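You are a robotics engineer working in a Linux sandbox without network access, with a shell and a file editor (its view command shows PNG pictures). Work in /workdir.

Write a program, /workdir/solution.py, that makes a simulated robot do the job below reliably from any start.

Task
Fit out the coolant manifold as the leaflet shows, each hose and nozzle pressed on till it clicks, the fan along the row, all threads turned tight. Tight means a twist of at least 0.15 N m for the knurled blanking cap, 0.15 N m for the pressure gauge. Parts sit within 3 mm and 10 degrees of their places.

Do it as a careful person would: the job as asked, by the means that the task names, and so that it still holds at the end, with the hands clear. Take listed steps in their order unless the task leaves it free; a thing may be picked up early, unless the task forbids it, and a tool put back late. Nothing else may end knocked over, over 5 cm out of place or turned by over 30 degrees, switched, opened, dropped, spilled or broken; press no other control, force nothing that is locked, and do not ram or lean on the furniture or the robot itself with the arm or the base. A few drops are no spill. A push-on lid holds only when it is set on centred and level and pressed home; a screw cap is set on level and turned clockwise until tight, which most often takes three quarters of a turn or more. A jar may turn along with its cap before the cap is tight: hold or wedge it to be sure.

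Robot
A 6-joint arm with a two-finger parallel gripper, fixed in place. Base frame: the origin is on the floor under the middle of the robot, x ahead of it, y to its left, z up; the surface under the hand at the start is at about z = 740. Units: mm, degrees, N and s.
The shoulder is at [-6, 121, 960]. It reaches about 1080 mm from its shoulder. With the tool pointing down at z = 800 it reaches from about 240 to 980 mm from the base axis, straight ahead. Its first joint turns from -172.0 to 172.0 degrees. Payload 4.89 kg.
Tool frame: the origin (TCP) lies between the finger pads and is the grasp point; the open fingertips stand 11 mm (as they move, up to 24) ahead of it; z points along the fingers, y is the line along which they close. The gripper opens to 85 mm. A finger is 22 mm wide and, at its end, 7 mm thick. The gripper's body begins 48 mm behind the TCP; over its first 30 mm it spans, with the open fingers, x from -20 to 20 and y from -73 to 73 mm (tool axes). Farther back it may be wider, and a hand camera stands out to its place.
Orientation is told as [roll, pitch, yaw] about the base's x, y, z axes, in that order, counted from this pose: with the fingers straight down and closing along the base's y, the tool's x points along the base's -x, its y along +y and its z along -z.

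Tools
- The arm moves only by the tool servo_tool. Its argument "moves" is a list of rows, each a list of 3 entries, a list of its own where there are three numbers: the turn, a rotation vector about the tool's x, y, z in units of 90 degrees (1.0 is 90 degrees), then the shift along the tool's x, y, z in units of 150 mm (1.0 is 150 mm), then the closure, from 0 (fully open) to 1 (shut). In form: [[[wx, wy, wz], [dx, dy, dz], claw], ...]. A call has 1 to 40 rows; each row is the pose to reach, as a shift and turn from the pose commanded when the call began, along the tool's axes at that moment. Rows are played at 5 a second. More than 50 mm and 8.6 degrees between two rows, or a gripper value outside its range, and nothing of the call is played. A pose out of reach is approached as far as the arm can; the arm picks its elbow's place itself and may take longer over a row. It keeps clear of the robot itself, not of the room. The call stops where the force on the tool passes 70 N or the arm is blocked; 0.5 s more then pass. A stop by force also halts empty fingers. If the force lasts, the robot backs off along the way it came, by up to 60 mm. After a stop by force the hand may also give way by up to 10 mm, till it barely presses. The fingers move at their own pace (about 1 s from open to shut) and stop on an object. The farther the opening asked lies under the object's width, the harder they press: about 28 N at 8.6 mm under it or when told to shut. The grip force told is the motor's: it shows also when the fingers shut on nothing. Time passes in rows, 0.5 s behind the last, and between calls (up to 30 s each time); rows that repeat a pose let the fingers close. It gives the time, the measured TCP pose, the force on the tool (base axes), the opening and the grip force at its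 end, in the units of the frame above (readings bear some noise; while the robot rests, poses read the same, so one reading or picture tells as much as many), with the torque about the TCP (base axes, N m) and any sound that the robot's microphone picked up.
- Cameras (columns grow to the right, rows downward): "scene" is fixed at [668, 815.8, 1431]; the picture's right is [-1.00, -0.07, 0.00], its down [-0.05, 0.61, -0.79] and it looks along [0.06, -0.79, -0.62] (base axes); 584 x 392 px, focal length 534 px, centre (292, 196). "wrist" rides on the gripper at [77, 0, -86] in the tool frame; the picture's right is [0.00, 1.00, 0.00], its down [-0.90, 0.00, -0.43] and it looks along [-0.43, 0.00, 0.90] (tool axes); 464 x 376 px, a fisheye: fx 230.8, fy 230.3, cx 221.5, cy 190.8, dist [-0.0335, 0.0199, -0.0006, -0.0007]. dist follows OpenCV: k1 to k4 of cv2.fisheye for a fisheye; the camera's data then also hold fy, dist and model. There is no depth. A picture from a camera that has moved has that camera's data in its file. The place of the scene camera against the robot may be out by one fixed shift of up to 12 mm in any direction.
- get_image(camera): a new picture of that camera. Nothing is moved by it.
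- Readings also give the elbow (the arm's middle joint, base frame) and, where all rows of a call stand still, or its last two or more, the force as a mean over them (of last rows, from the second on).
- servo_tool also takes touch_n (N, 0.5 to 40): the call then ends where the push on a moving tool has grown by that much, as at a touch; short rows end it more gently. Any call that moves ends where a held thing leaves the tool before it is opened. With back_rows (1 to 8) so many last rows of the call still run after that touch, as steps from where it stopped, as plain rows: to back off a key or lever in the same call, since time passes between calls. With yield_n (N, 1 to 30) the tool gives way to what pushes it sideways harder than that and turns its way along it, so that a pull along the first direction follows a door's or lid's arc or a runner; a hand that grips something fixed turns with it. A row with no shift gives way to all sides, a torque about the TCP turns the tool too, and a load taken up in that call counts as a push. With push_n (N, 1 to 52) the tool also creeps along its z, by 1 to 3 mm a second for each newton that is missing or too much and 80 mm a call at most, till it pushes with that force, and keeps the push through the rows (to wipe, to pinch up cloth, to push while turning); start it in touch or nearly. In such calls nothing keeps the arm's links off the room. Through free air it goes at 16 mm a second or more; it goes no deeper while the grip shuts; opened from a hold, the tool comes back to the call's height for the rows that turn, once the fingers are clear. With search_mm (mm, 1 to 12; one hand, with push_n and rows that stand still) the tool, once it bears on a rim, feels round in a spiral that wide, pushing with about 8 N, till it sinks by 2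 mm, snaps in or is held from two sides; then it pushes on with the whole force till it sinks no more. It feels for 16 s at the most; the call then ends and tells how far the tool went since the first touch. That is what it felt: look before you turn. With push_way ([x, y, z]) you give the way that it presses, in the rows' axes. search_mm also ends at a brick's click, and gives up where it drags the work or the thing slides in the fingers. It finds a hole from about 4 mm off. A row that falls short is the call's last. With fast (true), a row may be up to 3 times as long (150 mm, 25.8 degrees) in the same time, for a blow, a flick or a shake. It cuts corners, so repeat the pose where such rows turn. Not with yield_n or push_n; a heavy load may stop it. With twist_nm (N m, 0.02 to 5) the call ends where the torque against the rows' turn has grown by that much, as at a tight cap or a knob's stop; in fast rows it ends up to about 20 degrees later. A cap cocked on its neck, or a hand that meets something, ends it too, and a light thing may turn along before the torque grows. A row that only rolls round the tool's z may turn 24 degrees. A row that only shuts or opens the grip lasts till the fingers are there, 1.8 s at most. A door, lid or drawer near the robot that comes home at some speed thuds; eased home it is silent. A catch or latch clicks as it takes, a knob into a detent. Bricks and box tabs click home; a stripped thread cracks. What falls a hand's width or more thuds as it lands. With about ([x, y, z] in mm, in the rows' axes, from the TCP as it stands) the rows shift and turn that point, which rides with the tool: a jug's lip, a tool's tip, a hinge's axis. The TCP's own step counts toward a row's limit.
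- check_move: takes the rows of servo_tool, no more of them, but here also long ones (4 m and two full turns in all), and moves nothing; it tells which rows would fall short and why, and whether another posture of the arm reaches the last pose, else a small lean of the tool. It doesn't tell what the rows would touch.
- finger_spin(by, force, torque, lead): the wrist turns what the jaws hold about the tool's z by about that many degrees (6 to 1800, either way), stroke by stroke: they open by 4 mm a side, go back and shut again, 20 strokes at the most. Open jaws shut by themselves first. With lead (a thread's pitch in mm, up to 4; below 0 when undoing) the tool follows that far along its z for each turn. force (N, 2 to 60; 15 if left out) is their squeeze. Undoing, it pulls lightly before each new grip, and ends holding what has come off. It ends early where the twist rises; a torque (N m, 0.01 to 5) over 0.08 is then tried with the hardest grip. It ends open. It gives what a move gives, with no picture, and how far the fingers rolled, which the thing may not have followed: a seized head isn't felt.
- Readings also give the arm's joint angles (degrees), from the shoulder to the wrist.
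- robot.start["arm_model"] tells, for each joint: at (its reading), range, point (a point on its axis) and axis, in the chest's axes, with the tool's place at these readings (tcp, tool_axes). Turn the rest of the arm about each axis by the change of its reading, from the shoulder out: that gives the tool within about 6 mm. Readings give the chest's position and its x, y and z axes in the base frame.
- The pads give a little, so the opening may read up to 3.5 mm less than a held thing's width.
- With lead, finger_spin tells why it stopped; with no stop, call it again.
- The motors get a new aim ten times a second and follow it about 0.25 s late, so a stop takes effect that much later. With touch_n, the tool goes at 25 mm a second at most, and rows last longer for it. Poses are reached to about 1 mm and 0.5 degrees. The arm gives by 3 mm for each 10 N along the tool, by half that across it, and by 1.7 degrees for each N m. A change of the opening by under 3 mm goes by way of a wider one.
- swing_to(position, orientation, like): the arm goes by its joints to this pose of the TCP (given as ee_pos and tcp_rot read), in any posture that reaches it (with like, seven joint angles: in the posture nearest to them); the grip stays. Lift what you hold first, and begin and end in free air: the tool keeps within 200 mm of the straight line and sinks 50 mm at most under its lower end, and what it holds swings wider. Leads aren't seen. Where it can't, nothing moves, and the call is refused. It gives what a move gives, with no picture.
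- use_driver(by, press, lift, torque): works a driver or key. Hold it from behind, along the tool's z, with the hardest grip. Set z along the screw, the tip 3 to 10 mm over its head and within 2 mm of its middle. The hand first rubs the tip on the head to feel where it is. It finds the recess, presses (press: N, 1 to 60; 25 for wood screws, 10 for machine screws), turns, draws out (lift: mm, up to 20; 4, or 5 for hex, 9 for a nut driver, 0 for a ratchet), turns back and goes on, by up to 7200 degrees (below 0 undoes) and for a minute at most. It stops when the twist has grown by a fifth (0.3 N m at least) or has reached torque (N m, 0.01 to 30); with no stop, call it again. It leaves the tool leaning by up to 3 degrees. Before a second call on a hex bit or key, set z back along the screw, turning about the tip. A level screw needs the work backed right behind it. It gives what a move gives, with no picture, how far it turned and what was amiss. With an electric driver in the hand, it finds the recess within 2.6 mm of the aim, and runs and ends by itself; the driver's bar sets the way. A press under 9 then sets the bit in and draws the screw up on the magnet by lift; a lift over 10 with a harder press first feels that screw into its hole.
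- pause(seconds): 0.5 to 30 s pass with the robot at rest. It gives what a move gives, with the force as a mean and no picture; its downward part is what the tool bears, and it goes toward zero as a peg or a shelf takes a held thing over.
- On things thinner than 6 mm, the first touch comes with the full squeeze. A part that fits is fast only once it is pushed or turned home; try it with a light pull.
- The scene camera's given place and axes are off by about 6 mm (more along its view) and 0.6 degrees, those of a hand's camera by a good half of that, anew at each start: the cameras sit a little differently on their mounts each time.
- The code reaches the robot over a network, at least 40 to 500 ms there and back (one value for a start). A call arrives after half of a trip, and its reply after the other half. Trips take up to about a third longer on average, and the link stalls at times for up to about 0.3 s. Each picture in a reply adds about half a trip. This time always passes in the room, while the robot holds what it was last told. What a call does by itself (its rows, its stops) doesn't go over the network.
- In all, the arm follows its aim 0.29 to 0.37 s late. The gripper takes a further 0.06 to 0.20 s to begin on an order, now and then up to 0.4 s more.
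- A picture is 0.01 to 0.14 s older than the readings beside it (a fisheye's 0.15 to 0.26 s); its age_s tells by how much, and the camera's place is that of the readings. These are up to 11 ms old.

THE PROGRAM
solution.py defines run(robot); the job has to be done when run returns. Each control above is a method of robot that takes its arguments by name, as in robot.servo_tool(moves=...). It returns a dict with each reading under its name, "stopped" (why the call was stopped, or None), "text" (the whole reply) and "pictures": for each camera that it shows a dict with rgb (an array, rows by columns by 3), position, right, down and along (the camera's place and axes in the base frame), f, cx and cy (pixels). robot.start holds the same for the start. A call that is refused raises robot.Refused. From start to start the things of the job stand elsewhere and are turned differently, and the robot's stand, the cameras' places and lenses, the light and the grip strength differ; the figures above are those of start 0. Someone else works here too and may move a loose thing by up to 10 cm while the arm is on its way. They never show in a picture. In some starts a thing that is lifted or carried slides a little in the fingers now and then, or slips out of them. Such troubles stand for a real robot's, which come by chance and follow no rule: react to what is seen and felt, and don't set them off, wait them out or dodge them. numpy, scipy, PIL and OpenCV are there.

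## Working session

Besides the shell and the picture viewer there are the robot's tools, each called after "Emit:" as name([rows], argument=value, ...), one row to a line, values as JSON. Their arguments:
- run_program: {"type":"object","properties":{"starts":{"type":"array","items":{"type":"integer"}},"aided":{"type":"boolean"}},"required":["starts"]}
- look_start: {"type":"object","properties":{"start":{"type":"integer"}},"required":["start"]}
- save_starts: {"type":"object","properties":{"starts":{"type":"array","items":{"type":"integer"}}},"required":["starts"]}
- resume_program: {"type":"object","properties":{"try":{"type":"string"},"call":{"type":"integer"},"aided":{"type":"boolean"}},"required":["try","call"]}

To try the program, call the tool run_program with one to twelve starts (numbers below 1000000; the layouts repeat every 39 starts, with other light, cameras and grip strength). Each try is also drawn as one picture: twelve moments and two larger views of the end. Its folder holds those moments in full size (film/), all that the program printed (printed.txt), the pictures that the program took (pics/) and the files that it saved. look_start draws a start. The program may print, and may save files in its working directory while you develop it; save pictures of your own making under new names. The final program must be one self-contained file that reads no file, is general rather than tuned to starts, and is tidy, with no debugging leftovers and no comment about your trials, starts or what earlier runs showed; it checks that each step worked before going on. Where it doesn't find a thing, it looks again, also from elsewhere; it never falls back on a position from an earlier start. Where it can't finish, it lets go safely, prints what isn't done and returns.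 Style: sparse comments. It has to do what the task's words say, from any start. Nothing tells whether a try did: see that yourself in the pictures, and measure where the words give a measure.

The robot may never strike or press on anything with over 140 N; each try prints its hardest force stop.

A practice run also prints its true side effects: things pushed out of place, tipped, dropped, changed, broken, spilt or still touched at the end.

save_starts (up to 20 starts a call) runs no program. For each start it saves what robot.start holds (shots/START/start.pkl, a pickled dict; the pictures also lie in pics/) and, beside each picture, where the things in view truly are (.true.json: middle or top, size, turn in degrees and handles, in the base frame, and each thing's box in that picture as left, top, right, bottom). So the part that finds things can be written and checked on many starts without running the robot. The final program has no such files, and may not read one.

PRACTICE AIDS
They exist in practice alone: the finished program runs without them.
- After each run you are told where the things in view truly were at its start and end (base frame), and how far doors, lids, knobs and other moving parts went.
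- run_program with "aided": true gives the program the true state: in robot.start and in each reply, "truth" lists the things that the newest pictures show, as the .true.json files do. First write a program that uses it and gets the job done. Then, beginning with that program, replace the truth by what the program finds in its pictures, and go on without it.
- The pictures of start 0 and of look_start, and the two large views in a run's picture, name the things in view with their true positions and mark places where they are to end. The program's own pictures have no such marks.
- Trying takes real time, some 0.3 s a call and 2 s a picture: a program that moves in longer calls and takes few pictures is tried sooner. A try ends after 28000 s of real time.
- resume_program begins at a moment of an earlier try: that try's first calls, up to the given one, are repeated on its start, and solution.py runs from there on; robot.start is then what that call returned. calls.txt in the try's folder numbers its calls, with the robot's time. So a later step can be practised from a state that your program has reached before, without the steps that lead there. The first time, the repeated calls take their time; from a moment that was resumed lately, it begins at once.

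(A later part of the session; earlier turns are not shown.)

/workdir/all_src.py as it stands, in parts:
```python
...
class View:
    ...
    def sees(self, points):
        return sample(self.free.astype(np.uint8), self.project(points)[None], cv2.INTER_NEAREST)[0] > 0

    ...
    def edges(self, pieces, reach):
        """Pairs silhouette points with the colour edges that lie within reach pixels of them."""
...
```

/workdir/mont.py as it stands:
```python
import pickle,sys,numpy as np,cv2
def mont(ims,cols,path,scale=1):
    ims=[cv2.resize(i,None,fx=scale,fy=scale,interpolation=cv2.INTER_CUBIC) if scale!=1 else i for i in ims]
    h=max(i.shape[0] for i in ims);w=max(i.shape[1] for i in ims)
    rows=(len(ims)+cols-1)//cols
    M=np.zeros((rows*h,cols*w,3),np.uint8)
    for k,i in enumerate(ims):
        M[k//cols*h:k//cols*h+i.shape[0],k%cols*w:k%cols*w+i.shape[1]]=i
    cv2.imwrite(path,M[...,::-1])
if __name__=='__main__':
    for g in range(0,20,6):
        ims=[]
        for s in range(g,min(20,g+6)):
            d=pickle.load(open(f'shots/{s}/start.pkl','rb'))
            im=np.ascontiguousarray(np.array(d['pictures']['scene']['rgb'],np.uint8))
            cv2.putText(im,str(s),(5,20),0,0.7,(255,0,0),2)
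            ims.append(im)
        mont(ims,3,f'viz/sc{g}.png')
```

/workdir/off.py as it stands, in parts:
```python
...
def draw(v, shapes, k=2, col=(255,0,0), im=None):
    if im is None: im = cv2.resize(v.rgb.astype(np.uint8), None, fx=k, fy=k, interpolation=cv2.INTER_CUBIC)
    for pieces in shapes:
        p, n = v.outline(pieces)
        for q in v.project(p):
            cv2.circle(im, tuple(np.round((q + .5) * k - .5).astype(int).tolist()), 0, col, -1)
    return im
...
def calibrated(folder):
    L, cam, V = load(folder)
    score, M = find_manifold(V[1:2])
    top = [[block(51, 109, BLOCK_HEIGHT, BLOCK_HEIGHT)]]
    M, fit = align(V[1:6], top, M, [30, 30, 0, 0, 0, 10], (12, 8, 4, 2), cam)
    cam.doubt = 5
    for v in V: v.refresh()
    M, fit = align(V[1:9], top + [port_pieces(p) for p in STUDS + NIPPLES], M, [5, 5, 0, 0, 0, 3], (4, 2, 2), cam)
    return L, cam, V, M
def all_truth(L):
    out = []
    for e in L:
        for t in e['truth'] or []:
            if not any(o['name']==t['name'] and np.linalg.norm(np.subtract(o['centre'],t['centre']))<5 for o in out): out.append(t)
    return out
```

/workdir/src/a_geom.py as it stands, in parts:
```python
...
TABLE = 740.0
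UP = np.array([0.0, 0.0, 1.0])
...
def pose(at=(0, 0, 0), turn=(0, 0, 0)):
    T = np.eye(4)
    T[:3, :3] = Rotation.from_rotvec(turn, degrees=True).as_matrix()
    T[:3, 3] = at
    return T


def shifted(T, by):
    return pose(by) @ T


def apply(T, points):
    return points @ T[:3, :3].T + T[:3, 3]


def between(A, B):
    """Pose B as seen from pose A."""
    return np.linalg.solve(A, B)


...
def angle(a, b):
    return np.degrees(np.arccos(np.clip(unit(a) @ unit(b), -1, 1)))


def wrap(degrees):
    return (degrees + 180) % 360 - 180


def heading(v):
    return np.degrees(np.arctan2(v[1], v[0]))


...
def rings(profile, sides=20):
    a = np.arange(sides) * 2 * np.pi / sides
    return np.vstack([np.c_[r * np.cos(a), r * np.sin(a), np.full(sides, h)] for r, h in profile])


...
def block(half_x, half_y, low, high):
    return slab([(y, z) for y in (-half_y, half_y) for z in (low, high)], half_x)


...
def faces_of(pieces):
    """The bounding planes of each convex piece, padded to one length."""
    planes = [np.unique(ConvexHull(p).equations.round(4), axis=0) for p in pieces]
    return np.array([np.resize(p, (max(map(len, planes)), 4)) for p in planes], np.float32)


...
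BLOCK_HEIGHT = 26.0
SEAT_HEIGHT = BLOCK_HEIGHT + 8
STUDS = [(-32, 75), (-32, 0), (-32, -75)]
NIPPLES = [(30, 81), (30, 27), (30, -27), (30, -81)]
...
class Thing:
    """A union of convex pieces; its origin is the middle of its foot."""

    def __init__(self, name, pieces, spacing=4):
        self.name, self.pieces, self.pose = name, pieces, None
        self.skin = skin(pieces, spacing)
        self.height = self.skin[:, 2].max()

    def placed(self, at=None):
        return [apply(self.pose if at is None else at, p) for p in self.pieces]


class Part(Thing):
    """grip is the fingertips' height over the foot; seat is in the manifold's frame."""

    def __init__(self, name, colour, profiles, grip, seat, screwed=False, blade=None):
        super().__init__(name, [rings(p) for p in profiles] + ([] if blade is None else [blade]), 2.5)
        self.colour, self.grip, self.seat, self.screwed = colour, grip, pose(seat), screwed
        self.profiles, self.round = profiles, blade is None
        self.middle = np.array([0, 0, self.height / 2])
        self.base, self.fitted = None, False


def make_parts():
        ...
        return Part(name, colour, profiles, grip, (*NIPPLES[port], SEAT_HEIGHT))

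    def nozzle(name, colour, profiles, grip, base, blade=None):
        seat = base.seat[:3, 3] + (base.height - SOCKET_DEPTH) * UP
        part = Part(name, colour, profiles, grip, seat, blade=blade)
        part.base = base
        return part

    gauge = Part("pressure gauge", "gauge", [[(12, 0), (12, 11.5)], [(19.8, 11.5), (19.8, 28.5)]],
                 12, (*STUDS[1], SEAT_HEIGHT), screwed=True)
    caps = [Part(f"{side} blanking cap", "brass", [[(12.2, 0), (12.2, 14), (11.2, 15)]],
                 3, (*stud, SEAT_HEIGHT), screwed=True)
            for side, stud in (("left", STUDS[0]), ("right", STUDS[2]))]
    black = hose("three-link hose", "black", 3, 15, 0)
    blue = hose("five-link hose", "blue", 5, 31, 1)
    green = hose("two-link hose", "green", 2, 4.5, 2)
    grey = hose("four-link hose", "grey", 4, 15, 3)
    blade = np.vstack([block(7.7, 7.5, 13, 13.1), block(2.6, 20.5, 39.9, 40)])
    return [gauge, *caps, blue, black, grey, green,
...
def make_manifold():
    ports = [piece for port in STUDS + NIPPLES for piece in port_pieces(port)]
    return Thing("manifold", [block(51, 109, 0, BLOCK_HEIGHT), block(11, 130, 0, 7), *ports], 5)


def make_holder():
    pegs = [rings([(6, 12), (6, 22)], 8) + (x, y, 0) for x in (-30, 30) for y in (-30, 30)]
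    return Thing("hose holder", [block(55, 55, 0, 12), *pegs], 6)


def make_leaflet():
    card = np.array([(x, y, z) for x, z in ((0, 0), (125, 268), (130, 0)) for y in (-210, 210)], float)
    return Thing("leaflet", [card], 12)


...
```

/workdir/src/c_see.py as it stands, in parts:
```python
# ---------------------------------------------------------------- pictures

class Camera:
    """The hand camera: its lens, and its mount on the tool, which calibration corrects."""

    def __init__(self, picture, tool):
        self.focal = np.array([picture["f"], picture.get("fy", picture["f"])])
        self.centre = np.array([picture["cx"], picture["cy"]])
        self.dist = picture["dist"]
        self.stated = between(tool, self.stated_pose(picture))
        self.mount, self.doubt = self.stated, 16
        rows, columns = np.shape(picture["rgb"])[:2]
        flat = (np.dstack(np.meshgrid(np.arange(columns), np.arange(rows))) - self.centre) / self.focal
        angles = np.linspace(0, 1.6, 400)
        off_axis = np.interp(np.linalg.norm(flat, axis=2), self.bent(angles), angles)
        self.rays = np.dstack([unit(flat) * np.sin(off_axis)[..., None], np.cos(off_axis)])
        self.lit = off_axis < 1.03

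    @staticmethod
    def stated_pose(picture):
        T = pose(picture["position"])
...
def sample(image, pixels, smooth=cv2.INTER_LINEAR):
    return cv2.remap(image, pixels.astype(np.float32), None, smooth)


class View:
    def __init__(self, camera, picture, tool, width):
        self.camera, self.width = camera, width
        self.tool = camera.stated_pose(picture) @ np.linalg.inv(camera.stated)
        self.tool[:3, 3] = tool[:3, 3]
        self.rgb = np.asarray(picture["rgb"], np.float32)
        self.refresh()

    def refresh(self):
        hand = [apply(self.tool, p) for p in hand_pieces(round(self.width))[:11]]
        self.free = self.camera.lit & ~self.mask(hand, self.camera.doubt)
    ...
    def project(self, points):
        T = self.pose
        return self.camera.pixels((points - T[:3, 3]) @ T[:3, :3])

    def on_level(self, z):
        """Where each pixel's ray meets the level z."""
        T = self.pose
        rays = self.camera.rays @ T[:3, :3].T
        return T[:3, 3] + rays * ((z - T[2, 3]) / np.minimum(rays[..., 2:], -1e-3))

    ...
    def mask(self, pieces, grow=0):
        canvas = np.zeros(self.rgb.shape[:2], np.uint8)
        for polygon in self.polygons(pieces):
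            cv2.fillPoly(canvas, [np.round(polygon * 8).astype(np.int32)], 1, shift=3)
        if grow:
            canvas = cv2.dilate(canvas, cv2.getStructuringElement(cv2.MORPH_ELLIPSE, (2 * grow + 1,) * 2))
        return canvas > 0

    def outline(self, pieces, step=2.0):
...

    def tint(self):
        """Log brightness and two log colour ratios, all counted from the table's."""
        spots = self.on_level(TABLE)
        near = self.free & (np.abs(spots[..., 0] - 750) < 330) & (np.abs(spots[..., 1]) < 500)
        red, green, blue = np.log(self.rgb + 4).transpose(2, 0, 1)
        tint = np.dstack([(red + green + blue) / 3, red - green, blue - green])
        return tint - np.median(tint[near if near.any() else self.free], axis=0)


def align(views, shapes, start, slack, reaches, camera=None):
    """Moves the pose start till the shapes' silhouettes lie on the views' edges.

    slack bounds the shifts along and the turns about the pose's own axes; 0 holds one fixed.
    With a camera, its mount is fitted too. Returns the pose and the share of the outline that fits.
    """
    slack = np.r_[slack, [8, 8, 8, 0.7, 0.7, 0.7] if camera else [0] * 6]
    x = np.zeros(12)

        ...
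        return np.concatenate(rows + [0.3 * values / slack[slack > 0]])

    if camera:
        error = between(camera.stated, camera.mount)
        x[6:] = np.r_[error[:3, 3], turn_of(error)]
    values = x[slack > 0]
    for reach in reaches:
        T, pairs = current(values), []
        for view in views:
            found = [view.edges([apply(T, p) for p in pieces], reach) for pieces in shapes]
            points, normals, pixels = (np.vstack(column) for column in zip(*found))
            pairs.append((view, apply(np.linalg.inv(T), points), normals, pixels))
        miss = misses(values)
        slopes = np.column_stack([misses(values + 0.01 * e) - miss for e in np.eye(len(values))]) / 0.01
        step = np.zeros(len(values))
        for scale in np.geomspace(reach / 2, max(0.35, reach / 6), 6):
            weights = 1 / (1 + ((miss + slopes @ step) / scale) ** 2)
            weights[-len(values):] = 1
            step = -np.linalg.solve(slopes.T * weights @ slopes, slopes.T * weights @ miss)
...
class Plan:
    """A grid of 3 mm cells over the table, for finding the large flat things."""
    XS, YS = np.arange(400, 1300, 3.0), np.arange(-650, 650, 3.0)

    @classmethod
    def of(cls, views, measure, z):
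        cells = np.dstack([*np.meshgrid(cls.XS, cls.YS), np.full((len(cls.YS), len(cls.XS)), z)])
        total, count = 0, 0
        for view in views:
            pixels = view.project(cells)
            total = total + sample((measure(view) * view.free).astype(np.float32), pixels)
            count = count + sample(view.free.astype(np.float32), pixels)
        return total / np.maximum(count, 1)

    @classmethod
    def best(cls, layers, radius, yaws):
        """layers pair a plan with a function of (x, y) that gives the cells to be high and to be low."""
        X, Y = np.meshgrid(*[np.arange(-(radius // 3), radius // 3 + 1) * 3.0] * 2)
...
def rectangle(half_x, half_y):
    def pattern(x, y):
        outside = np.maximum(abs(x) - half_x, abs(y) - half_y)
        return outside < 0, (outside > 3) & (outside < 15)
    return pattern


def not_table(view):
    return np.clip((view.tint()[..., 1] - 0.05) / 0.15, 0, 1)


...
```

View /workdir/viz/crops.png

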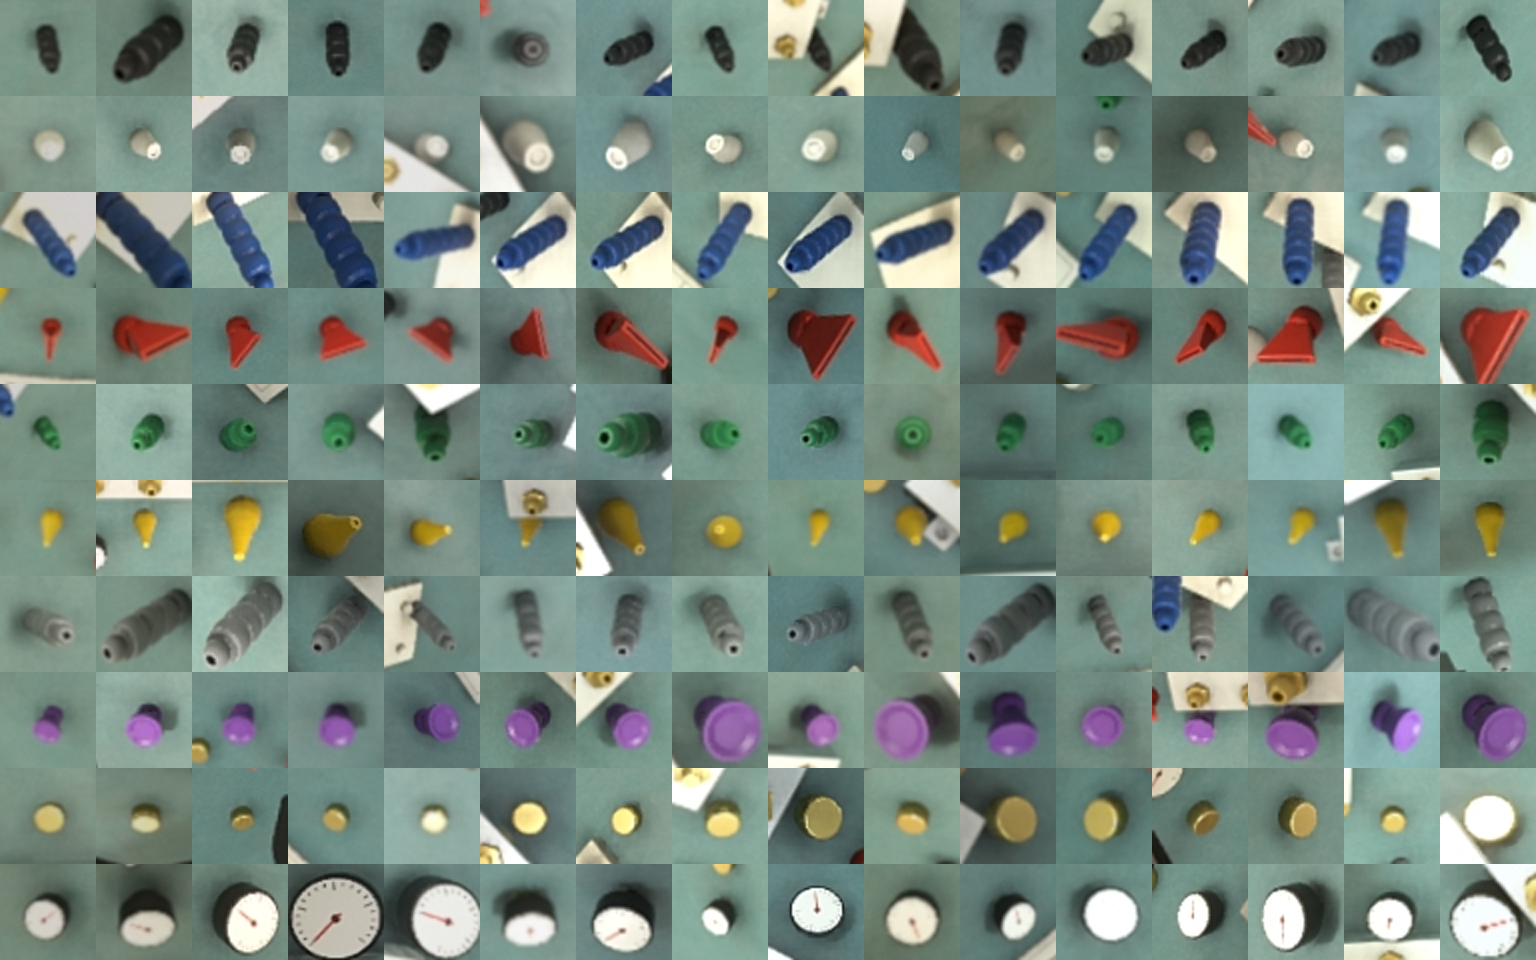

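View /workdir/viz/tints.png

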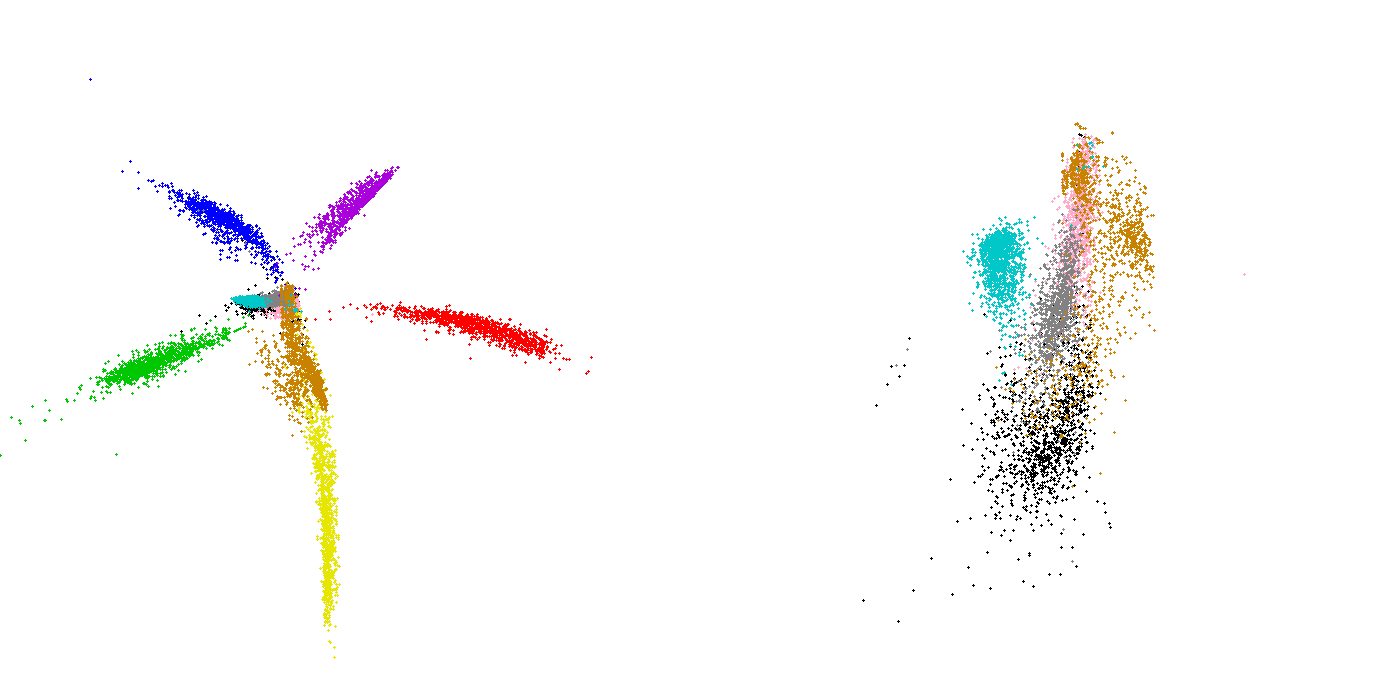

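```bash
cd /workdir; python - <<'E'
s=open('src/a_geom.py').read()
s=s.replace('''    def __init__(self, name, pieces, spacing=4):
        self.name, self.pieces, self.pose = name, pieces, None
''','''    def __init__(self, name, colours, pieces, spacing):
        self.name, self.colours, self.pieces, self.pose = name, colours, pieces, None
''')
s=s.replace('''    def __init__(self, name, colour, profiles, grip, seat, screwed=False, blade=None):
        super().__init__(name, [rings(p) for p in profiles] + ([] if blade is None else [blade]), 2.5)
        self.colour, self.grip, self.seat, self.screwed = colour, grip, pose(seat), screwed
        self.profiles, self.round = profiles, blade is None
        self.middle = np.array([0, 0, self.height / 2])
        self.base, self.fitted = None, False
''','''    def __init__(self, name, colours, profiles, grip, seat, screwed=False, blade=None):
        super().__init__(name, colours, [rings(p) for p in profiles] + ([] if blade is None else [blade]), 3)
        self.grip, self.seat, self.screwed, self.round = grip, pose(seat), screwed, blade is None
        self.middle = np.array([0, 0, self.height / 2])
        self.base, self.fitted = None, False
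        side = min(map(self.rest, range(60, 121, 2)), key=lambda T: apply(T, self.skin)[:, 2].mean())
        self.upright, self.lying, self.inverted = self.rest(0), side, self.rest(180)

    def rest(self, tilt):
        """Its pose when tilted on a level, with its middle over the origin."""
        T = pose(turn=(0, tilt, 0)) @ pose(-self.middle)
        return shifted(T, -apply(T, np.vstack(self.pieces))[:, 2].min() * UP)
''')
s=s.replace('Part("pressure gauge", "gauge",','Part("pressure gauge", "black white",').replace('blanking cap", "brass",','blanking cap", "brass glare",')
s=s.replace('Thing("manifold", [block','Thing("manifold", "white grey black brass yellow",\n                 [block')
s=s.replace('Thing("hose holder", [block','Thing("hose holder", "white", [block')
s=s.replace('(125, 268), (130, 0))','(125, 268), (190, 0))').replace('Thing("leaflet", [card], 12)','Thing("leaflet", "any", [card], 12)')
open('src/a_geom.py','w').write(s)

s=open('src/c_see.py').read()
i=s.index('    def tint(self):'); j=s.index('def align(')
s=s[:i]+'''    def table_tint(self):
        """Log brightness and two log colour ratios, all counted from the table's."""
        spots = self.on_level(TABLE)
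        red, green, blue = np.log(self.rgb + 4).transpose(2, 0, 1)
        tint = np.dstack([(red + green + blue) / 3, red - green, blue - green])
        near = self.free & (np.abs(spots[..., 0] - 720) < 420) & (np.abs(spots[..., 1]) < 560)
        samples = tint[near if near.any() else self.free]
        return tint - np.median(samples[samples[:, 1] < np.percentile(samples[:, 1], 20) + 0.08], axis=0)

    def likeness(self, colours):
        """From 0 to 1, how well each pixel matches any of the colours."""
        for colour in set(colours.split()) - set(self.matches):
            low, high = np.array(TINTS[colour], np.float32).T
            outside = (np.maximum(low - self.tint, self.tint - high) / TINT_MARGIN).max(2)
            self.matches[colour] = np.clip(1 - outside, 0, 1)
        return np.max([self.matches[colour] for colour in colours.split()], axis=0)


'''+s[j:]
s=s.replace('''        self.refresh()

    def refresh''','''        self.refresh()
        self.tint, self.matches = self.table_tint(), {}

    def refresh''')
s=s.replace('''# ---------------------------------------------------------------- pictures
''','''# ---------------------------------------------------------------- pictures

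# Ranges of log brightness, log(red / green) and log(blue / green), counted from the table's.
TINTS = {
    "red": [(-3, 1), (0.65, 3), (-0.7, 0)],
    "purple": [(-2, 1), (0.3, 1), (0.25, 1.2)],
    "blue": [(-2, 1), (-0.9, 0.12), (0.22, 1.2)],
    "green": [(-2, 1), (-1.5, -0.18), (-1, -0.18)],
    "yellow": [(-2, 1), (0.2, 0.55), (-3, -0.68)],
    "brass": [(-1.2, 1), (0.12, 0.42), (-0.7, -0.2)],
    "glare": [(0.5, 2), (0.12, 0.3), (-0.25, 0.1)],
    "white": [(-0.15, 2), (0.13, 0.28), (-0.14, 0.09)],
    "grey": [(-0.75, 0), (0.12, 0.24), (-0.04, 0.08)],
    "black": [(-4, -0.85), (-0.1, 0.3), (-0.12, 0.1)],
    "table": [(-0.5, 0.3), (-0.08, 0.06), (-0.05, 0.05)],
    "any": [(-9, 9)] * 3,
}
TINT_MARGIN = np.array([0.25, 0.07, 0.1], np.float32)

''')
i=s.index('def not_table(view)')
s=s[:i]
s=s.replace('''    def of(cls, views, measure, z):''','''    def of(cls, views, images, z):''').replace('''        for view in views:
            pixels = view.project(cells)
            total = total + sample((measure(view) * view.free)''','''        for view, image in zip(views, images):
            pixels = view.project(cells)
            total = total + sample((image * view.free)''')
open('src/c_see.py','w').write(s)
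E
cat > src/d_scene.py <<'E'
class Scene:
    """What stands where on the table."""

    def __init__(self):
        self.manifold, self.holder, self.leaflet = make_manifold(), make_holder(), make_leaflet()
        self.parts = make_parts()

    def things(self, but=None):
        everything = [self.manifold, self.holder, self.leaflet, *self.parts]
        return [thing for thing in everything if thing.pose is not None and thing is not but]

    def points(self, but=None):
        return np.vstack([apply(thing.pose, thing.skin) for thing in self.things(but)])

    def seat(self, part):
        return self.manifold.pose @ part.seat

    def gain(self, view, thing):
        """From -1 to 1, how much each pixel speaks for the thing, given the others."""
        gain = 2 * view.likeness(thing.colours) - 1
        for other in self.things(thing):
            covered = view.mask(other.placed(), 2)
            gain[covered] = np.clip(gain[covered], 0, 1 - view.likeness(other.colours)[covered])
        return gain * view.free

    def find_manifold(self, views):
        def ports(x, y):
            on_port = np.any([np.hypot(x - px, y - py) < 11 for px, py in STUDS + NIPPLES], axis=0)
            return on_port, rectangle(51, 109)(x, y)[0] & ~on_port

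        body = Plan.of(views, [1 - view.likeness("table") for view in views], TABLE + BLOCK_HEIGHT)
        brass = Plan.of(views, [view.likeness("brass") for view in views], TABLE + SEAT_HEIGHT)
        score, T = Plan.best([(body, rectangle(51, 109)), (brass, ports)], 140, range(-180, 180, 4))
        self.manifold.pose = T if score > 0.9 else None
        return score

    def find_furniture(self, views):
        def foot_of_card(x, y):
            beside = (abs(x - 5) < 15) & (abs(abs(y) - 245) < 20)
            return (abs(x - 15) < 15) & (abs(y) < 205), (abs(x + 15) < 12) & (abs(y) < 205) | beside

        self.holder.pose = self.leaflet.pose = None
        spare = [~view.mask(self.manifold.placed(), 2) for view in views]
        plan = Plan.of(views, [view.likeness("white grey") * m for view, m in zip(views, spare)], TABLE)
        score, T = Plan.best([(plan, foot_of_card)], 270, range(-46, 47, 2))
        self.leaflet.pose = T if score > 0.4 else None
        plan = Plan.of(views, [np.maximum(self.gain(view, self.holder), 0) for view in views], TABLE + 12)
        score2, T = Plan.best([(plan, rectangle(55, 55))], 100, range(0, 90, 4))
        if score2 > 0.4:
            self.holder.pose, _ = align(views, [[block(55, 55, 12, 12)]], T, [6, 6, 0, 0, 0, 5], (4, 2))
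        return score, score2

    def levels(self, spot):
        """Heights that a thing may rest on at this spot."""
        yield TABLE
        for thing in (self.manifold, self.holder):
            top = thing.pieces[0].max(0)
            if thing.pose is not None and (abs(apply(np.linalg.inv(thing.pose), spot)) < top + 15)[:2].all():
                yield TABLE + top[2]

    def guesses(self, part, view, gain):
        """Poses that put the part on the likeliest patches of a view."""
        patches = cv2.morphologyEx((gain > 0).astype(np.uint8), cv2.MORPH_CLOSE, np.ones((3, 3)))
        count, labels, stats, _ = cv2.connectedComponentsWithStats(patches)
        origin, ranked = view.pose[:3, 3], []
        for label in np.flatnonzero(stats[1:, 4] >= 20) + 1:
            rays = view.camera.rays[labels == label] @ view.pose[:3, :3].T
            spots = origin + rays * ((TABLE + 12 - origin[2]) / np.minimum(rays[:, 2:], -0.1))
            spot = spots.mean(0)
            size = len(rays) * (np.linalg.norm(spot - origin) / view.camera.focal[0]) ** 2
            misfit = abs(np.log(size / (22 * max(part.height, 25))))
            if misfit < 1.6 and Plan.covers(spot):
                ranked.append((misfit, spot, heading(np.linalg.eigh(np.cov(spots[:, :2].T))[1][:, 1])))
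        for _, spot, course in sorted(ranked, key=lambda patch: patch[0])[:4]:
            yaws = [0] if part.round else range(0, 180, 30)
            courses = course + np.arange(0, 360, 180 if part.height > 42 else 45)
            for rest, turns in ((part.upright, yaws), (part.lying, courses), (part.inverted, [0])):
                for level in self.levels(spot):
                    z = level + apply(rest, part.middle)[2]
                    x, y, _ = origin + (spot - origin) * (z - origin[2]) / (spot[2] - origin[2])
                    yield from (pose((x, y, level), turn * UP) @ rest for turn in turns)

    @staticmethod
    def rate(part, T, views, gains):
        """The summed gain over the silhouettes, the share of it that agrees, and the share seen."""
        masks = [view.mask(part.placed(T)) for view in views]
        inside = np.concatenate([gain[mask] for gain, mask in zip(gains, masks)])
        weight = np.abs(inside).sum()
        return inside.sum(), inside.sum() / (weight + 15), weight / (len(inside) + 1)

    def settle(self, part, T, views, reaches=(5, 3, 2)):
        """Slides and turns the part on its level till its outline fits."""
        frame = pose(apply(T, part.middle))
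        rest = between(frame, T)
        frame, fit = align(views, [part.placed(rest)], frame, [8, 8, 0, 0, 0, 25], reaches)
        return frame @ rest, fit

    def find(self, part, views):
        """Looks for the part in the views; returns its pose or None."""
        gains = [self.gain(view, part) for view in views]
        guesses = {}
        for view, gain in zip(views, gains):
            for T in self.guesses(part, view, gain):
                guesses.setdefault((*np.round(T[:3, 3] / 6), *np.round(T[:3, :3].ravel() * 2)), T)
        ranked = sorted(guesses.values(), key=lambda T: -self.rate(part, T, views, gains)[0])
        upright = [T for T in ranked if T[2, 2] > 0.99]
        known = [] if part.pose is None else [part.pose]
        best, found = 0, None
        for T in known + upright[:2] + [T for T in ranked if T[2, 2] <= 0.99][:3]:
            T, fit = self.settle(part, T, views)
            total, agreement, seen = self.rate(part, T, views, gains)
            merit = total * (0.5 + fit) * (1.2 if T[2, 2] > 0.99 else 1)
            if merit > best and agreement > 0.3 and seen > 0.25:
                best, found = merit, T
                self.last = (round(total), round(agreement, 2), round(seen, 2), round(fit, 2), len(guesses))
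        return found

    def find_parts(self, parts, views):
        """The plainest colours go first, as each find helps to tell the rest apart."""
        for part in parts:
            part.pose = None
        for part in sorted(parts, key=lambda p: (list(TINTS).index(p.colours.split()[-1]), -len(p.colours))):
            part.pose = self.find(part, views)
            part.info = self.last


E
python - <<'E'
s=open('/workdir/src/c_see.py').read()
s=s.replace('''    @classmethod
    def of(cls''','''    @classmethod
    def covers(cls, spot):
        return cls.XS[0] < spot[0] < cls.XS[-1] and cls.YS[0] < spot[1] < cls.YS[-1]

    @classmethod
    def of(cls''').replace("np.arange(400, 1300, 3.0)","np.arange(330, 1300, 3.0)")
open('/workdir/src/c_see.py','w').write(s)
s=open('/workdir/off.py').read()
s=s.replace("    score, M = find_manifold(V[1:2])\n","    sc = Scene(); score = sc.find_manifold(V[1:2]); M = sc.manifold.pose; calibrated.score = score\n")
open('/workdir/off.py','w').write(s)
E
cat > t.py <<'E'
from off import *
for f in sorted(glob.glob(sys.argv[1])):
    L, cam, V, M = calibrated(f)
    T = all_truth(L)
    sc = Scene(); sc.manifold.pose = M
    views = V[1:6]
    t=time.time()
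    s = sc.find_furniture(views)
    sc.find_parts(sc.parts, views)
    out=[]
    for th in [sc.holder, sc.leaflet]+sc.parts:
        c=[t for t in T if t['name'].split()[-1]==th.name.split()[-1] and (t['name']==th.name or 'cap' in th.name)]
        if th.pose is None: out.append(th.name+' MISSING'); continue
        mid = apply(th.pose, getattr(th,'middle',np.array([96.5,0,133]) if th is sc.leaflet else np.array([0,0,11])))
        if not c: continue
        tt=min(c,key=lambda t:np.linalg.norm(mid-t['centre'])); d=mid-tt['centre']
        if th is sc.leaflet: out.append(f"leaf {d[:2].round()} {wrap(heading(th.pose[:3,0])-90-tt['yaw']):.0f}")
        elif np.abs(d).max()>1.3 or abs(angle(th.pose[:3,2],UP)-tt['tilt'])>5 or (th is not sc.holder and (th.info[1]<0.6 or th.info[3]<0.5)): out.append(f"{th.name} {d.round(1)} tilt {angle(th.pose[:3,2],UP):.0f} {getattr(th,'info','')}")
        if 'fan' in th.name: out.append(f"fan {wrap(2*(heading(th.pose[:3,1])-tt['yaw']))/2:.0f}")
    print(f[-7:], round(float(calibrated.score),2), np.round(s,2), f'{time.time()-t:.0f}s', '; '.join(out))
    ims=[draw(v,[th.placed() for th in sc.things()],k=1) for v in views]
    mont(ims,3,f'viz/f_{f.split("start")[1]}.png',1)
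E
python t.py 'runs/01[01]_start*' 2>&1 | sed 's/np.float32//g;s/np.float64//g'
```

```text
_start0 1.79 [0.97 0.78] 4s leaf [3. 2.] 1; three-link hose [-0.1 -0.1  0. ] tilt 0 (724, (0.54), (0.91), (1.0), 24); fan nozzle [ 0.9 -0.1  0. ] tilt 0 (440, (0.51), (0.97), (0.98), 36); fan -0; fine nozzle [ 0.8 -0.3  0. ] tilt 0 (369, (0.45), (0.97), (1.0), 14)
_start1 1.74 [0.97 0.92] 4s leaf [3. 1.] -1; pressure gauge [1.2 3.5 4.5] tilt 60 (1548, (0.73), (0.93), (0.77), 191); right blanking cap [ 1.5 -2.1  0.5] tilt 0 (492, (0.82), (0.67), (0.57), 132); three-link hose MISSING; fan -0; fine nozzle [0.8 0.2 0. ] tilt 0 (377, (0.39), (0.96), (1.03), 13)
start20 1.67 [0.98 0.88] 4s leaf [ 6. 10.] 0; right blanking cap [204.9 -99.5   0.5] tilt 0 (493, (0.5), (0.83), (0.3), 183); three-link hose [0.1 0.5 0. ] tilt 0 (473, (0.57), (0.67), (1.0), 22); fan 0; fine nozzle [ 0.2 -0.3  0. ] tilt 0 (345, (0.42), (0.88), (0.99), 10)
_start4 1.75 [0.98 0.86] 4s leaf [ 2. -0.] 0; pressure gauge [ 0.4 -0.8  0.2] tilt 0 (639, (0.58), (0.45), (0.56), 169); left blanking cap [-258.4   -9.7    0.5] tilt 0 (711, (0.83), (0.96), (0.34), 142); three-link hose [0.3 0.4 0. ] tilt 0 (380, (0.4), (0.92), (0.98), 8); four-link hose [  0.4  -0.9 -12. ] tilt 180 (1079, (0.88), (0.75), (0.73), 55); fan -1; fine nozzle [-0.4 -0.1  0. ] tilt 0 (350, (0.43), (0.97), (1.01), 10)
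start10 1.71 [0.98 0.92] 4s leaf [ 2. -3.] 0; pressure gauge [-0.7 -2.5  0.2] tilt 0 (1312, (0.71), (0.92), (0.58), 198); right blanking cap [ 0.4 -0.4  0.5] tilt 0 (267, (0.45), (0.69), (0.82), 145); five-link hose [  6.7   6.9 -12. ] tilt 0 (723, (0.93), (0.42), (0.53), 16); three-link hose [146.9 579.2 -18.3] tilt 90 (115, (0.66), (0.33), (0.32), 24); four-link hose MISSING; fan nozzle [ 0.5 -0.3  0. ] tilt 0 (739, (0.52), (0.96), (0.99), 45); fan -0; fine nozzle [ 0.7 -1.4  0. ] tilt 0 (173, (0.35), (0.76), (0.94), 8)
_start2 1.75 [0.97 0.87] 4s leaf [3. 7.] -1; right blanking cap [ -39.6 -150.5    0.5] tilt 0 (645, (0.75), (0.93), (0.37), 163); three-link hose [-0.9 -0.5  0. ] tilt 0 (343, (0.59), (0.48), (0.84), 12); two-link hose [-0.6 -0.4  0. ] tilt 0 (311, (0.33), (0.9), (0.86), 10); fan -0; fine nozzle [-0.2 -0.6  0. ] tilt 0 (274, (0.34), (0.76), (0.87), 12)
start21 1.81 [1.   0.83] 4s leaf [2. 4.] 0; three-link hose [-0.1 -0.1  0. ] tilt 0 (439, (0.41), (0.9), (1.01), 16); four-link hose [-0.6 -0.3 -0.3] tilt 90 (291, (0.54), (0.44), (0.56), 43); fan -0; fine nozzle [ 0.6 -2.2  0. ] tilt 0 (221, (0.48), (0.93), (0.98), 10)
start22 1.71 [0.96 0.92] 3s leaf [ 2. -4.] 1; three-link hose [-0.3 -0.3  0. ] tilt 0 (467, (0.58), (0.67), (1.0), 22); fan nozzle [ 0.9 -1.3  0. ] tilt 0 (200, (0.41), (0.97), (1.0), 26); fan 0; fine nozzle [-0.  -0.2  0. ] tilt 0 (323, (0.31), (0.97), (1.01), 16)
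start28 1.69 [0.98 0.84] 4s leaf [ 8. 13.] 0; right blanking cap [185.9 126.6   0.5] tilt 0 (609, (0.63), (0.95), (0.38), 189); three-link hose MISSING; two-link hose [-0.3  0.4  0. ] tilt 0 (519, (0.57), (0.91), (0.85), 11); fan -0; wide nozzle [ 0.3 -2.1  0.5] tilt 0 (377, (0.8), (0.85), (0.87), 205); fine nozzle [-0.3 -0.8  0. ] tilt 0 (338, (0.49), (0.87), (1.0), 14)
_start3 1.76 [0.99 0.85] 4s leaf [2. 2.] 0; three-link hose MISSING; four-link hose [ 0.1 -1.1  0. ] tilt 0 (346, (0.33), (0.64), (0.96), 46); fan 0; wide nozzle [ 0.3 -1.4  0.5] tilt 0 (605, (0.86), (0.88), (0.88), 150); fine nozzle [ 0.3 -1.1  0. ] tilt 0 (203, (0.37), (0.72), (0.93), 8)
start36 1.69 [0.94 0.88] 4s leaf [1. 6.] 0; three-link hose [-0.1 -0.3  0. ] tilt 0 (429, (0.33), (0.91), (0.96), 36); fan -0; wide nozzle [ 1.1 -2.2  0.5] tilt 0 (399, (0.87), (0.9), (0.88), 186); fine nozzle [ 0.  -0.4  0. ] tilt 0 (303, (0.35), (0.76), (0.74), 16)
_start5 1.69 [0.99 0.83] 4s leaf [ 1. -7.] 0; left blanking cap [2.  0.7 0.5] tilt 0 (738, (0.87), (0.95), (0.59), 148); four-link hose [-0.3 -0.9  0. ] tilt 0 (662, (0.58), (0.69), (0.98), 76); fan -1; fine nozzle [-0.3 -0.2  0. ] tilt 0 (400, (0.4), (0.97), (0.99), 13)
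_start6 1.79 [0.98 0.85] 4s leaf [1. 8.] 0; left blanking cap [-11.5  82.8   0.5] tilt 0 (540, (0.72), (0.96), (0.41), 126); three-link hose [-0.   0.3  0. ] tilt 0 (445, (0.58), (0.7), (1.01), 18); fan -0; fine nozzle [0.2 0.1 0. ] tilt 0 (361, (0.43), (0.95), (0.93), 10)
_start7 1.76 [0.97 0.88] 4s leaf [  5. -10.] 1; fan 1; fine nozzle [-0.  -0.5  0. ] tilt 0 (359, (0.45), (0.82), (0.99), 9)
_start8 1.78 [0.97 0.92] 4s leaf [2. 3.] -1; left blanking cap [280.2   3.6   0.5] tilt 0 (453, (0.62), (0.71), (0.31), 130); three-link hose [-0.4 -0.5  0. ] tilt 0 (696, (0.56), (0.88), (1.01), 26); fan nozzle [ 0.3 -0.5  0. ] tilt 0 (277, (0.46), (0.66), (0.99), 45); fan -1; fine nozzle [-0.6 -0.7  0. ] tilt 0 (311, (0.35), (0.94), (0.91), 15)
_start9 1.67 [0.98 0.88] 4s leaf [4. 2.] -1; pressure gauge [1.9 0.7 0.2] tilt 0 (2250, (0.84), (0.8), (0.59), 199); four-link hose [-0.7 -0.8  0. ] tilt 0 (675, (0.55), (0.73), (0.97), 74); fan -0; fine nozzle [-0.2 -0.8  0. ] tilt 0 (413, (0.49), (0.97), (0.96), 10)
```

```bash
cd /workdir; python - <<'E'
s=open('src/d_scene.py').read()
s=s.replace('''        masks = [view.mask(part.placed(T)) for view in views]
        inside = np.concatenate([gain[mask] for gain, mask in zip(gains, masks)])
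        weight = np.abs(inside).sum()
        return inside.sum(), inside.sum() / (weight + 15), weight / (len(inside) + 1)
''','''        inside, spill = [], 0
        for view, gain in zip(views, gains):
            mask = view.mask(part.placed(T))
            inside.append(gain[grown(mask, -1)])
            spill += np.maximum(gain[grown(mask, 4) & ~grown(mask, 1)], 0).sum()
        inside = np.concatenate(inside)
        total, weight = inside.sum() - 0.7 * spill, np.abs(inside).sum()
        return total, total / (weight + 15), weight / (len(inside) + 1)
''')
s=s.replace('''        for part in sorted(parts, key=lambda p: (list(TINTS).index(p.colours.split()[-1]), -len(p.colours))):''','''        for part in sorted(parts, key=lambda p: (list(TINTS).index(p.colours.split()[0]), -len(p.colours))):''')
open('src/d_scene.py','w').write(s)
s=open('src/c_see.py').read()
s=s.replace('''        if grow:
            canvas = cv2.dilate(canvas, cv2.getStructuringElement(cv2.MORPH_ELLIPSE, (2 * grow + 1,) * 2))
        return canvas > 0
''','''        return grown(canvas, grow)
''')
s=s.replace('''class View:''','''def grown(mask, by):
    disc = cv2.getStructuringElement(cv2.MORPH_ELLIPSE, (2 * abs(by) + 1,) * 2)
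    return (cv2.dilate if by > 0 else cv2.erode)(mask.astype(np.uint8), disc) > 0


class View:''')
s=s.replace('''    "black": [(-4, -0.85), (-0.1, 0.3), (-0.12, 0.1)],
''','')
s=s.replace('''    "brass": [''','''    "black": [(-4, -0.75), (-0.1, 0.3), (-0.12, 0.1)],
    "brass": [''')
s=s.replace('''    "white": [(-0.15, 2), (0.13, 0.28), (-0.14, 0.09)],
    "grey": [(-0.75, 0), (0.12, 0.24), (-0.04, 0.08)],
''','''    "grey": [(-0.75, 0), (0.11, 0.24), (-0.04, 0.08)],
    "white": [(-0.15, 2), (0.13, 0.28), (-0.14, 0.09)],
''')
open('src/c_see.py','w').write(s)
E
python t.py 'runs/01[01]_start*' 2>&1 | sed 's/np.float32//g;s/np.float64//g'
```

```text
_start0 1.79 [0.97 0.78] 6s leaf [3. 2.] 1; fan -0
_start1 1.74 [0.97 0.92] 5s leaf [3. 4.] -1; pressure gauge [1.3 3.5 4.5] tilt 60 (1635, (0.89), (0.95), (0.78), 190); fan -0
start20 1.67 [0.98 0.88] 6s leaf [ 6. 10.] 0; pressure gauge [1.4 0.7 0.2] tilt 0 (1864, (0.82), (0.84), (0.52), 198); fan -0
_start4 1.75 [0.98 0.86] 5s leaf [2. 3.] 0; four-link hose [  0.4  -0.8 -12. ] tilt 180 (1091, (0.96), (0.83), (0.71), 71); fan -1
start10 1.71 [0.98 0.92] 6s leaf [ 2. -3.] 0; pressure gauge [-0.9 -3.   0.2] tilt 0 (1418, (0.88), (0.93), (0.55), 190); five-link hose [  0.6   0.7 -12. ] tilt 180 (740, (0.96), (0.49), (0.7), 16); three-link hose [ 6.7 -5.9  0. ] tilt 0 (284, (0.32), (0.9), (0.4), 40); fan -0; fine nozzle [ 0.7 -1.4  0. ] tilt 0 (289, (0.79), (0.75), (0.94), 8)
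_start2 1.75 [0.97 0.87] 6s leaf [3. 7.] -1; fan -0
start21 1.81 [0.99 0.83] 6s leaf [2. 4.] 0; fan -0; fine nozzle [ 0.5 -2.1  0. ] tilt 0 (302, (0.86), (0.96), (0.99), 10)
start22 1.71 [0.96 0.92] 6s leaf [ 2. -1.] 1; fan nozzle [ 0.9 -1.3  0. ] tilt 0 (311, (0.88), (0.98), (1.0), 26); fan 0
start28 1.69 [0.98 0.84] 6s leaf [ 8. 13.] 0; fan -0; wide nozzle [ 0.3 -2.1  0.5] tilt 0 (363, (0.96), (0.91), (0.87), 205)
_start3 1.76 [0.99 0.85] 5s leaf [2. 2.] 0; three-link hose [-0.1 -0.6  0. ] tilt 0 (433, (0.47), (0.66), (0.7), 24); fan -0; wide nozzle [ 0.3 -1.4  0.5] tilt 0 (547, (0.93), (0.94), (0.88), 140)
start36 1.69 [0.94 0.88] 5s leaf [1. 6.] 0; fan -0; wide nozzle [ 1.1 -2.2  0.5] tilt 0 (357, (0.95), (0.98), (0.88), 191)
_start5 1.69 [0.98 0.83] 6s leaf [ 1. -7.] 0; fan -1
_start6 1.79 [0.98 0.85] 5s leaf [1. 8.] 0; fan -0
_start7 1.76 [0.97 0.88] 6s leaf [2. 2.] 1; fan 1
_start8 1.78 [0.96 0.92] 5s leaf [2. 0.] -1; pressure gauge [21.2 73.8  4.5] tilt 60 (433, (0.32), (0.96), (0.36), 204); three-link hose MISSING; four-link hose [-1.3  0.4  0. ] tilt 0 (1434, (0.91), (0.91), (0.92), 96); fan -1
_start9 1.67 [0.97 0.88] 6s leaf [4. 2.] -1; pressure gauge [1.9 0.5 0.2] tilt 0 (2185, (0.9), (0.83), (0.6), 198); fan -0
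```

View /workdir/viz/f_10.png

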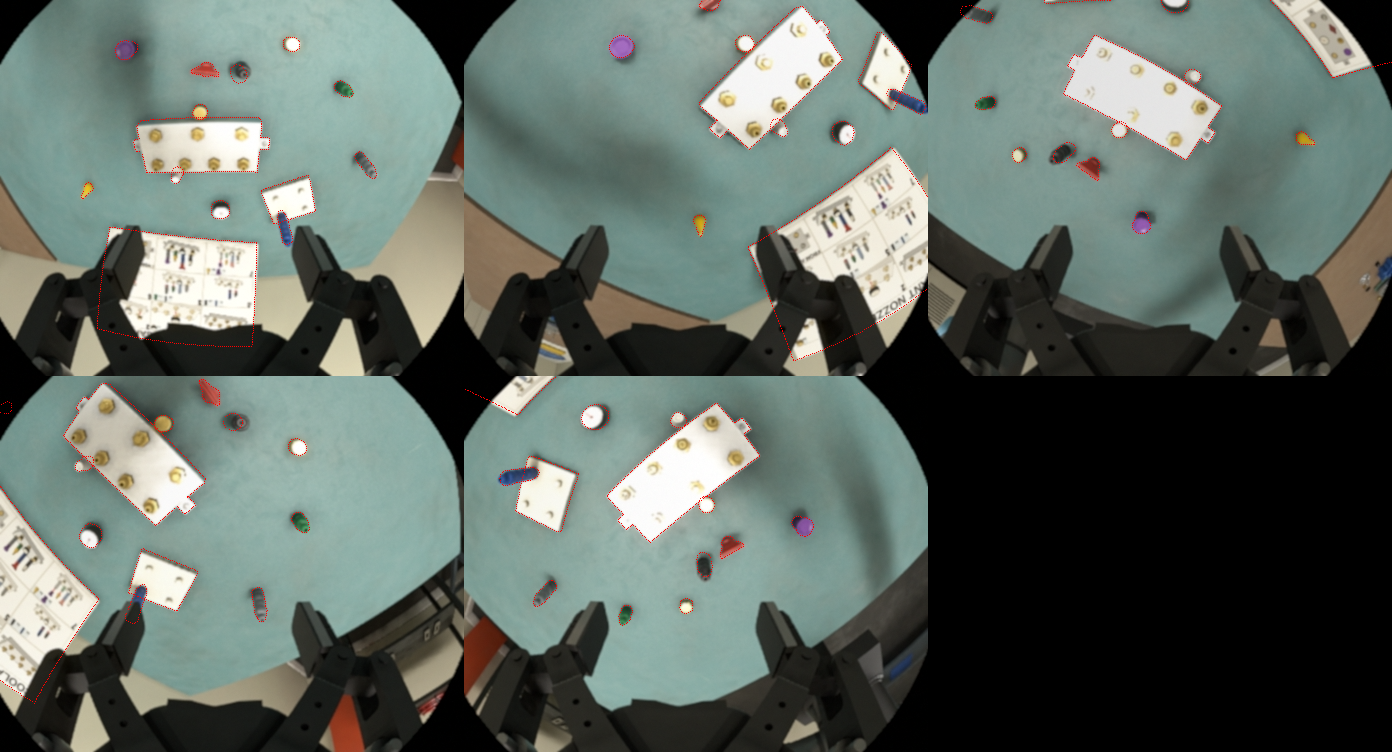

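```bash
cd /workdir; cat > t2.py <<'E'
from off import *
for f in ['runs/010_start20','runs/011_start9','runs/011_start3']:
    L, cam, V, M = calibrated(f)
    t=[t for t in all_truth(L) if 'gauge' in t['name']][0]
    P=pose((*t['centre'][:2],740))
    views=[v for v in V[1:] if v.sees(apply(P,rings([(20,28)]))).all()]
    for h in (27.5,28.5):
      print([ (r, round(align(views,[[rings([(r,h)],24)]],P,[3,3,0,0,0,0],(2,1.5))[1],2)) for r in (16.5,17,17.5,18,18.5,19)])
    r=17.8
    T,fit=align(views,[[rings([(r,28.5)],24)]],P,[3,3,3,0,0,0],(3,2,1.5)); print((T[:3,3]-P[:3,3]).round(2),fit)
    for v in views[-2:]:
        p,n,px=v.edges([apply(T,rings([(r,28.5)],24))],2); print(np.median(((px-v.project(p))*n).sum(1))*np.linalg.norm(v.pose[:3,3]-p[0])/231)
E
python t2.py | sed 's/np.float64//g'
```

```text
[(16.5, (0.59)), (17, (0.59)), (17.5, (0.71)), (18, (0.93)), (18.5, (0.9)), (19, (0.64))]
[(16.5, (0.6)), (17, (0.57)), (17.5, (0.84)), (18, (0.99)), (18.5, (0.97)), (19, (0.67))]
[-0.24  0.32  1.  ] 1.0
0.25083598546420693
0.2755311924292987
[(16.5, (0.45)), (17, (0.45)), (17.5, (0.67)), (18, (0.86)), (18.5, (0.9)), (19, (0.73))]
[(16.5, (0.44)), (17, (0.48)), (17.5, (0.74)), (18, (0.97)), (18.5, (0.98)), (19, (0.73))]
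[0.27 0.16 1.02] 0.9378531073446328
0.3686682726173026
0.3283020404113113
[(16.5, (0.48)), (17, (0.51)), (17.5, (0.75)), (18, (0.88)), (18.5, (0.96)), (19, (0.84))]
[(16.5, (0.48)), (17, (0.51)), (17.5, (0.8)), (18, (0.99)), (18.5, (1.0)), (19, (0.91))]
[ 0.24 -0.08  1.16] 0.9757085020242915
0.44479160790548755
0.47489770060403863
```

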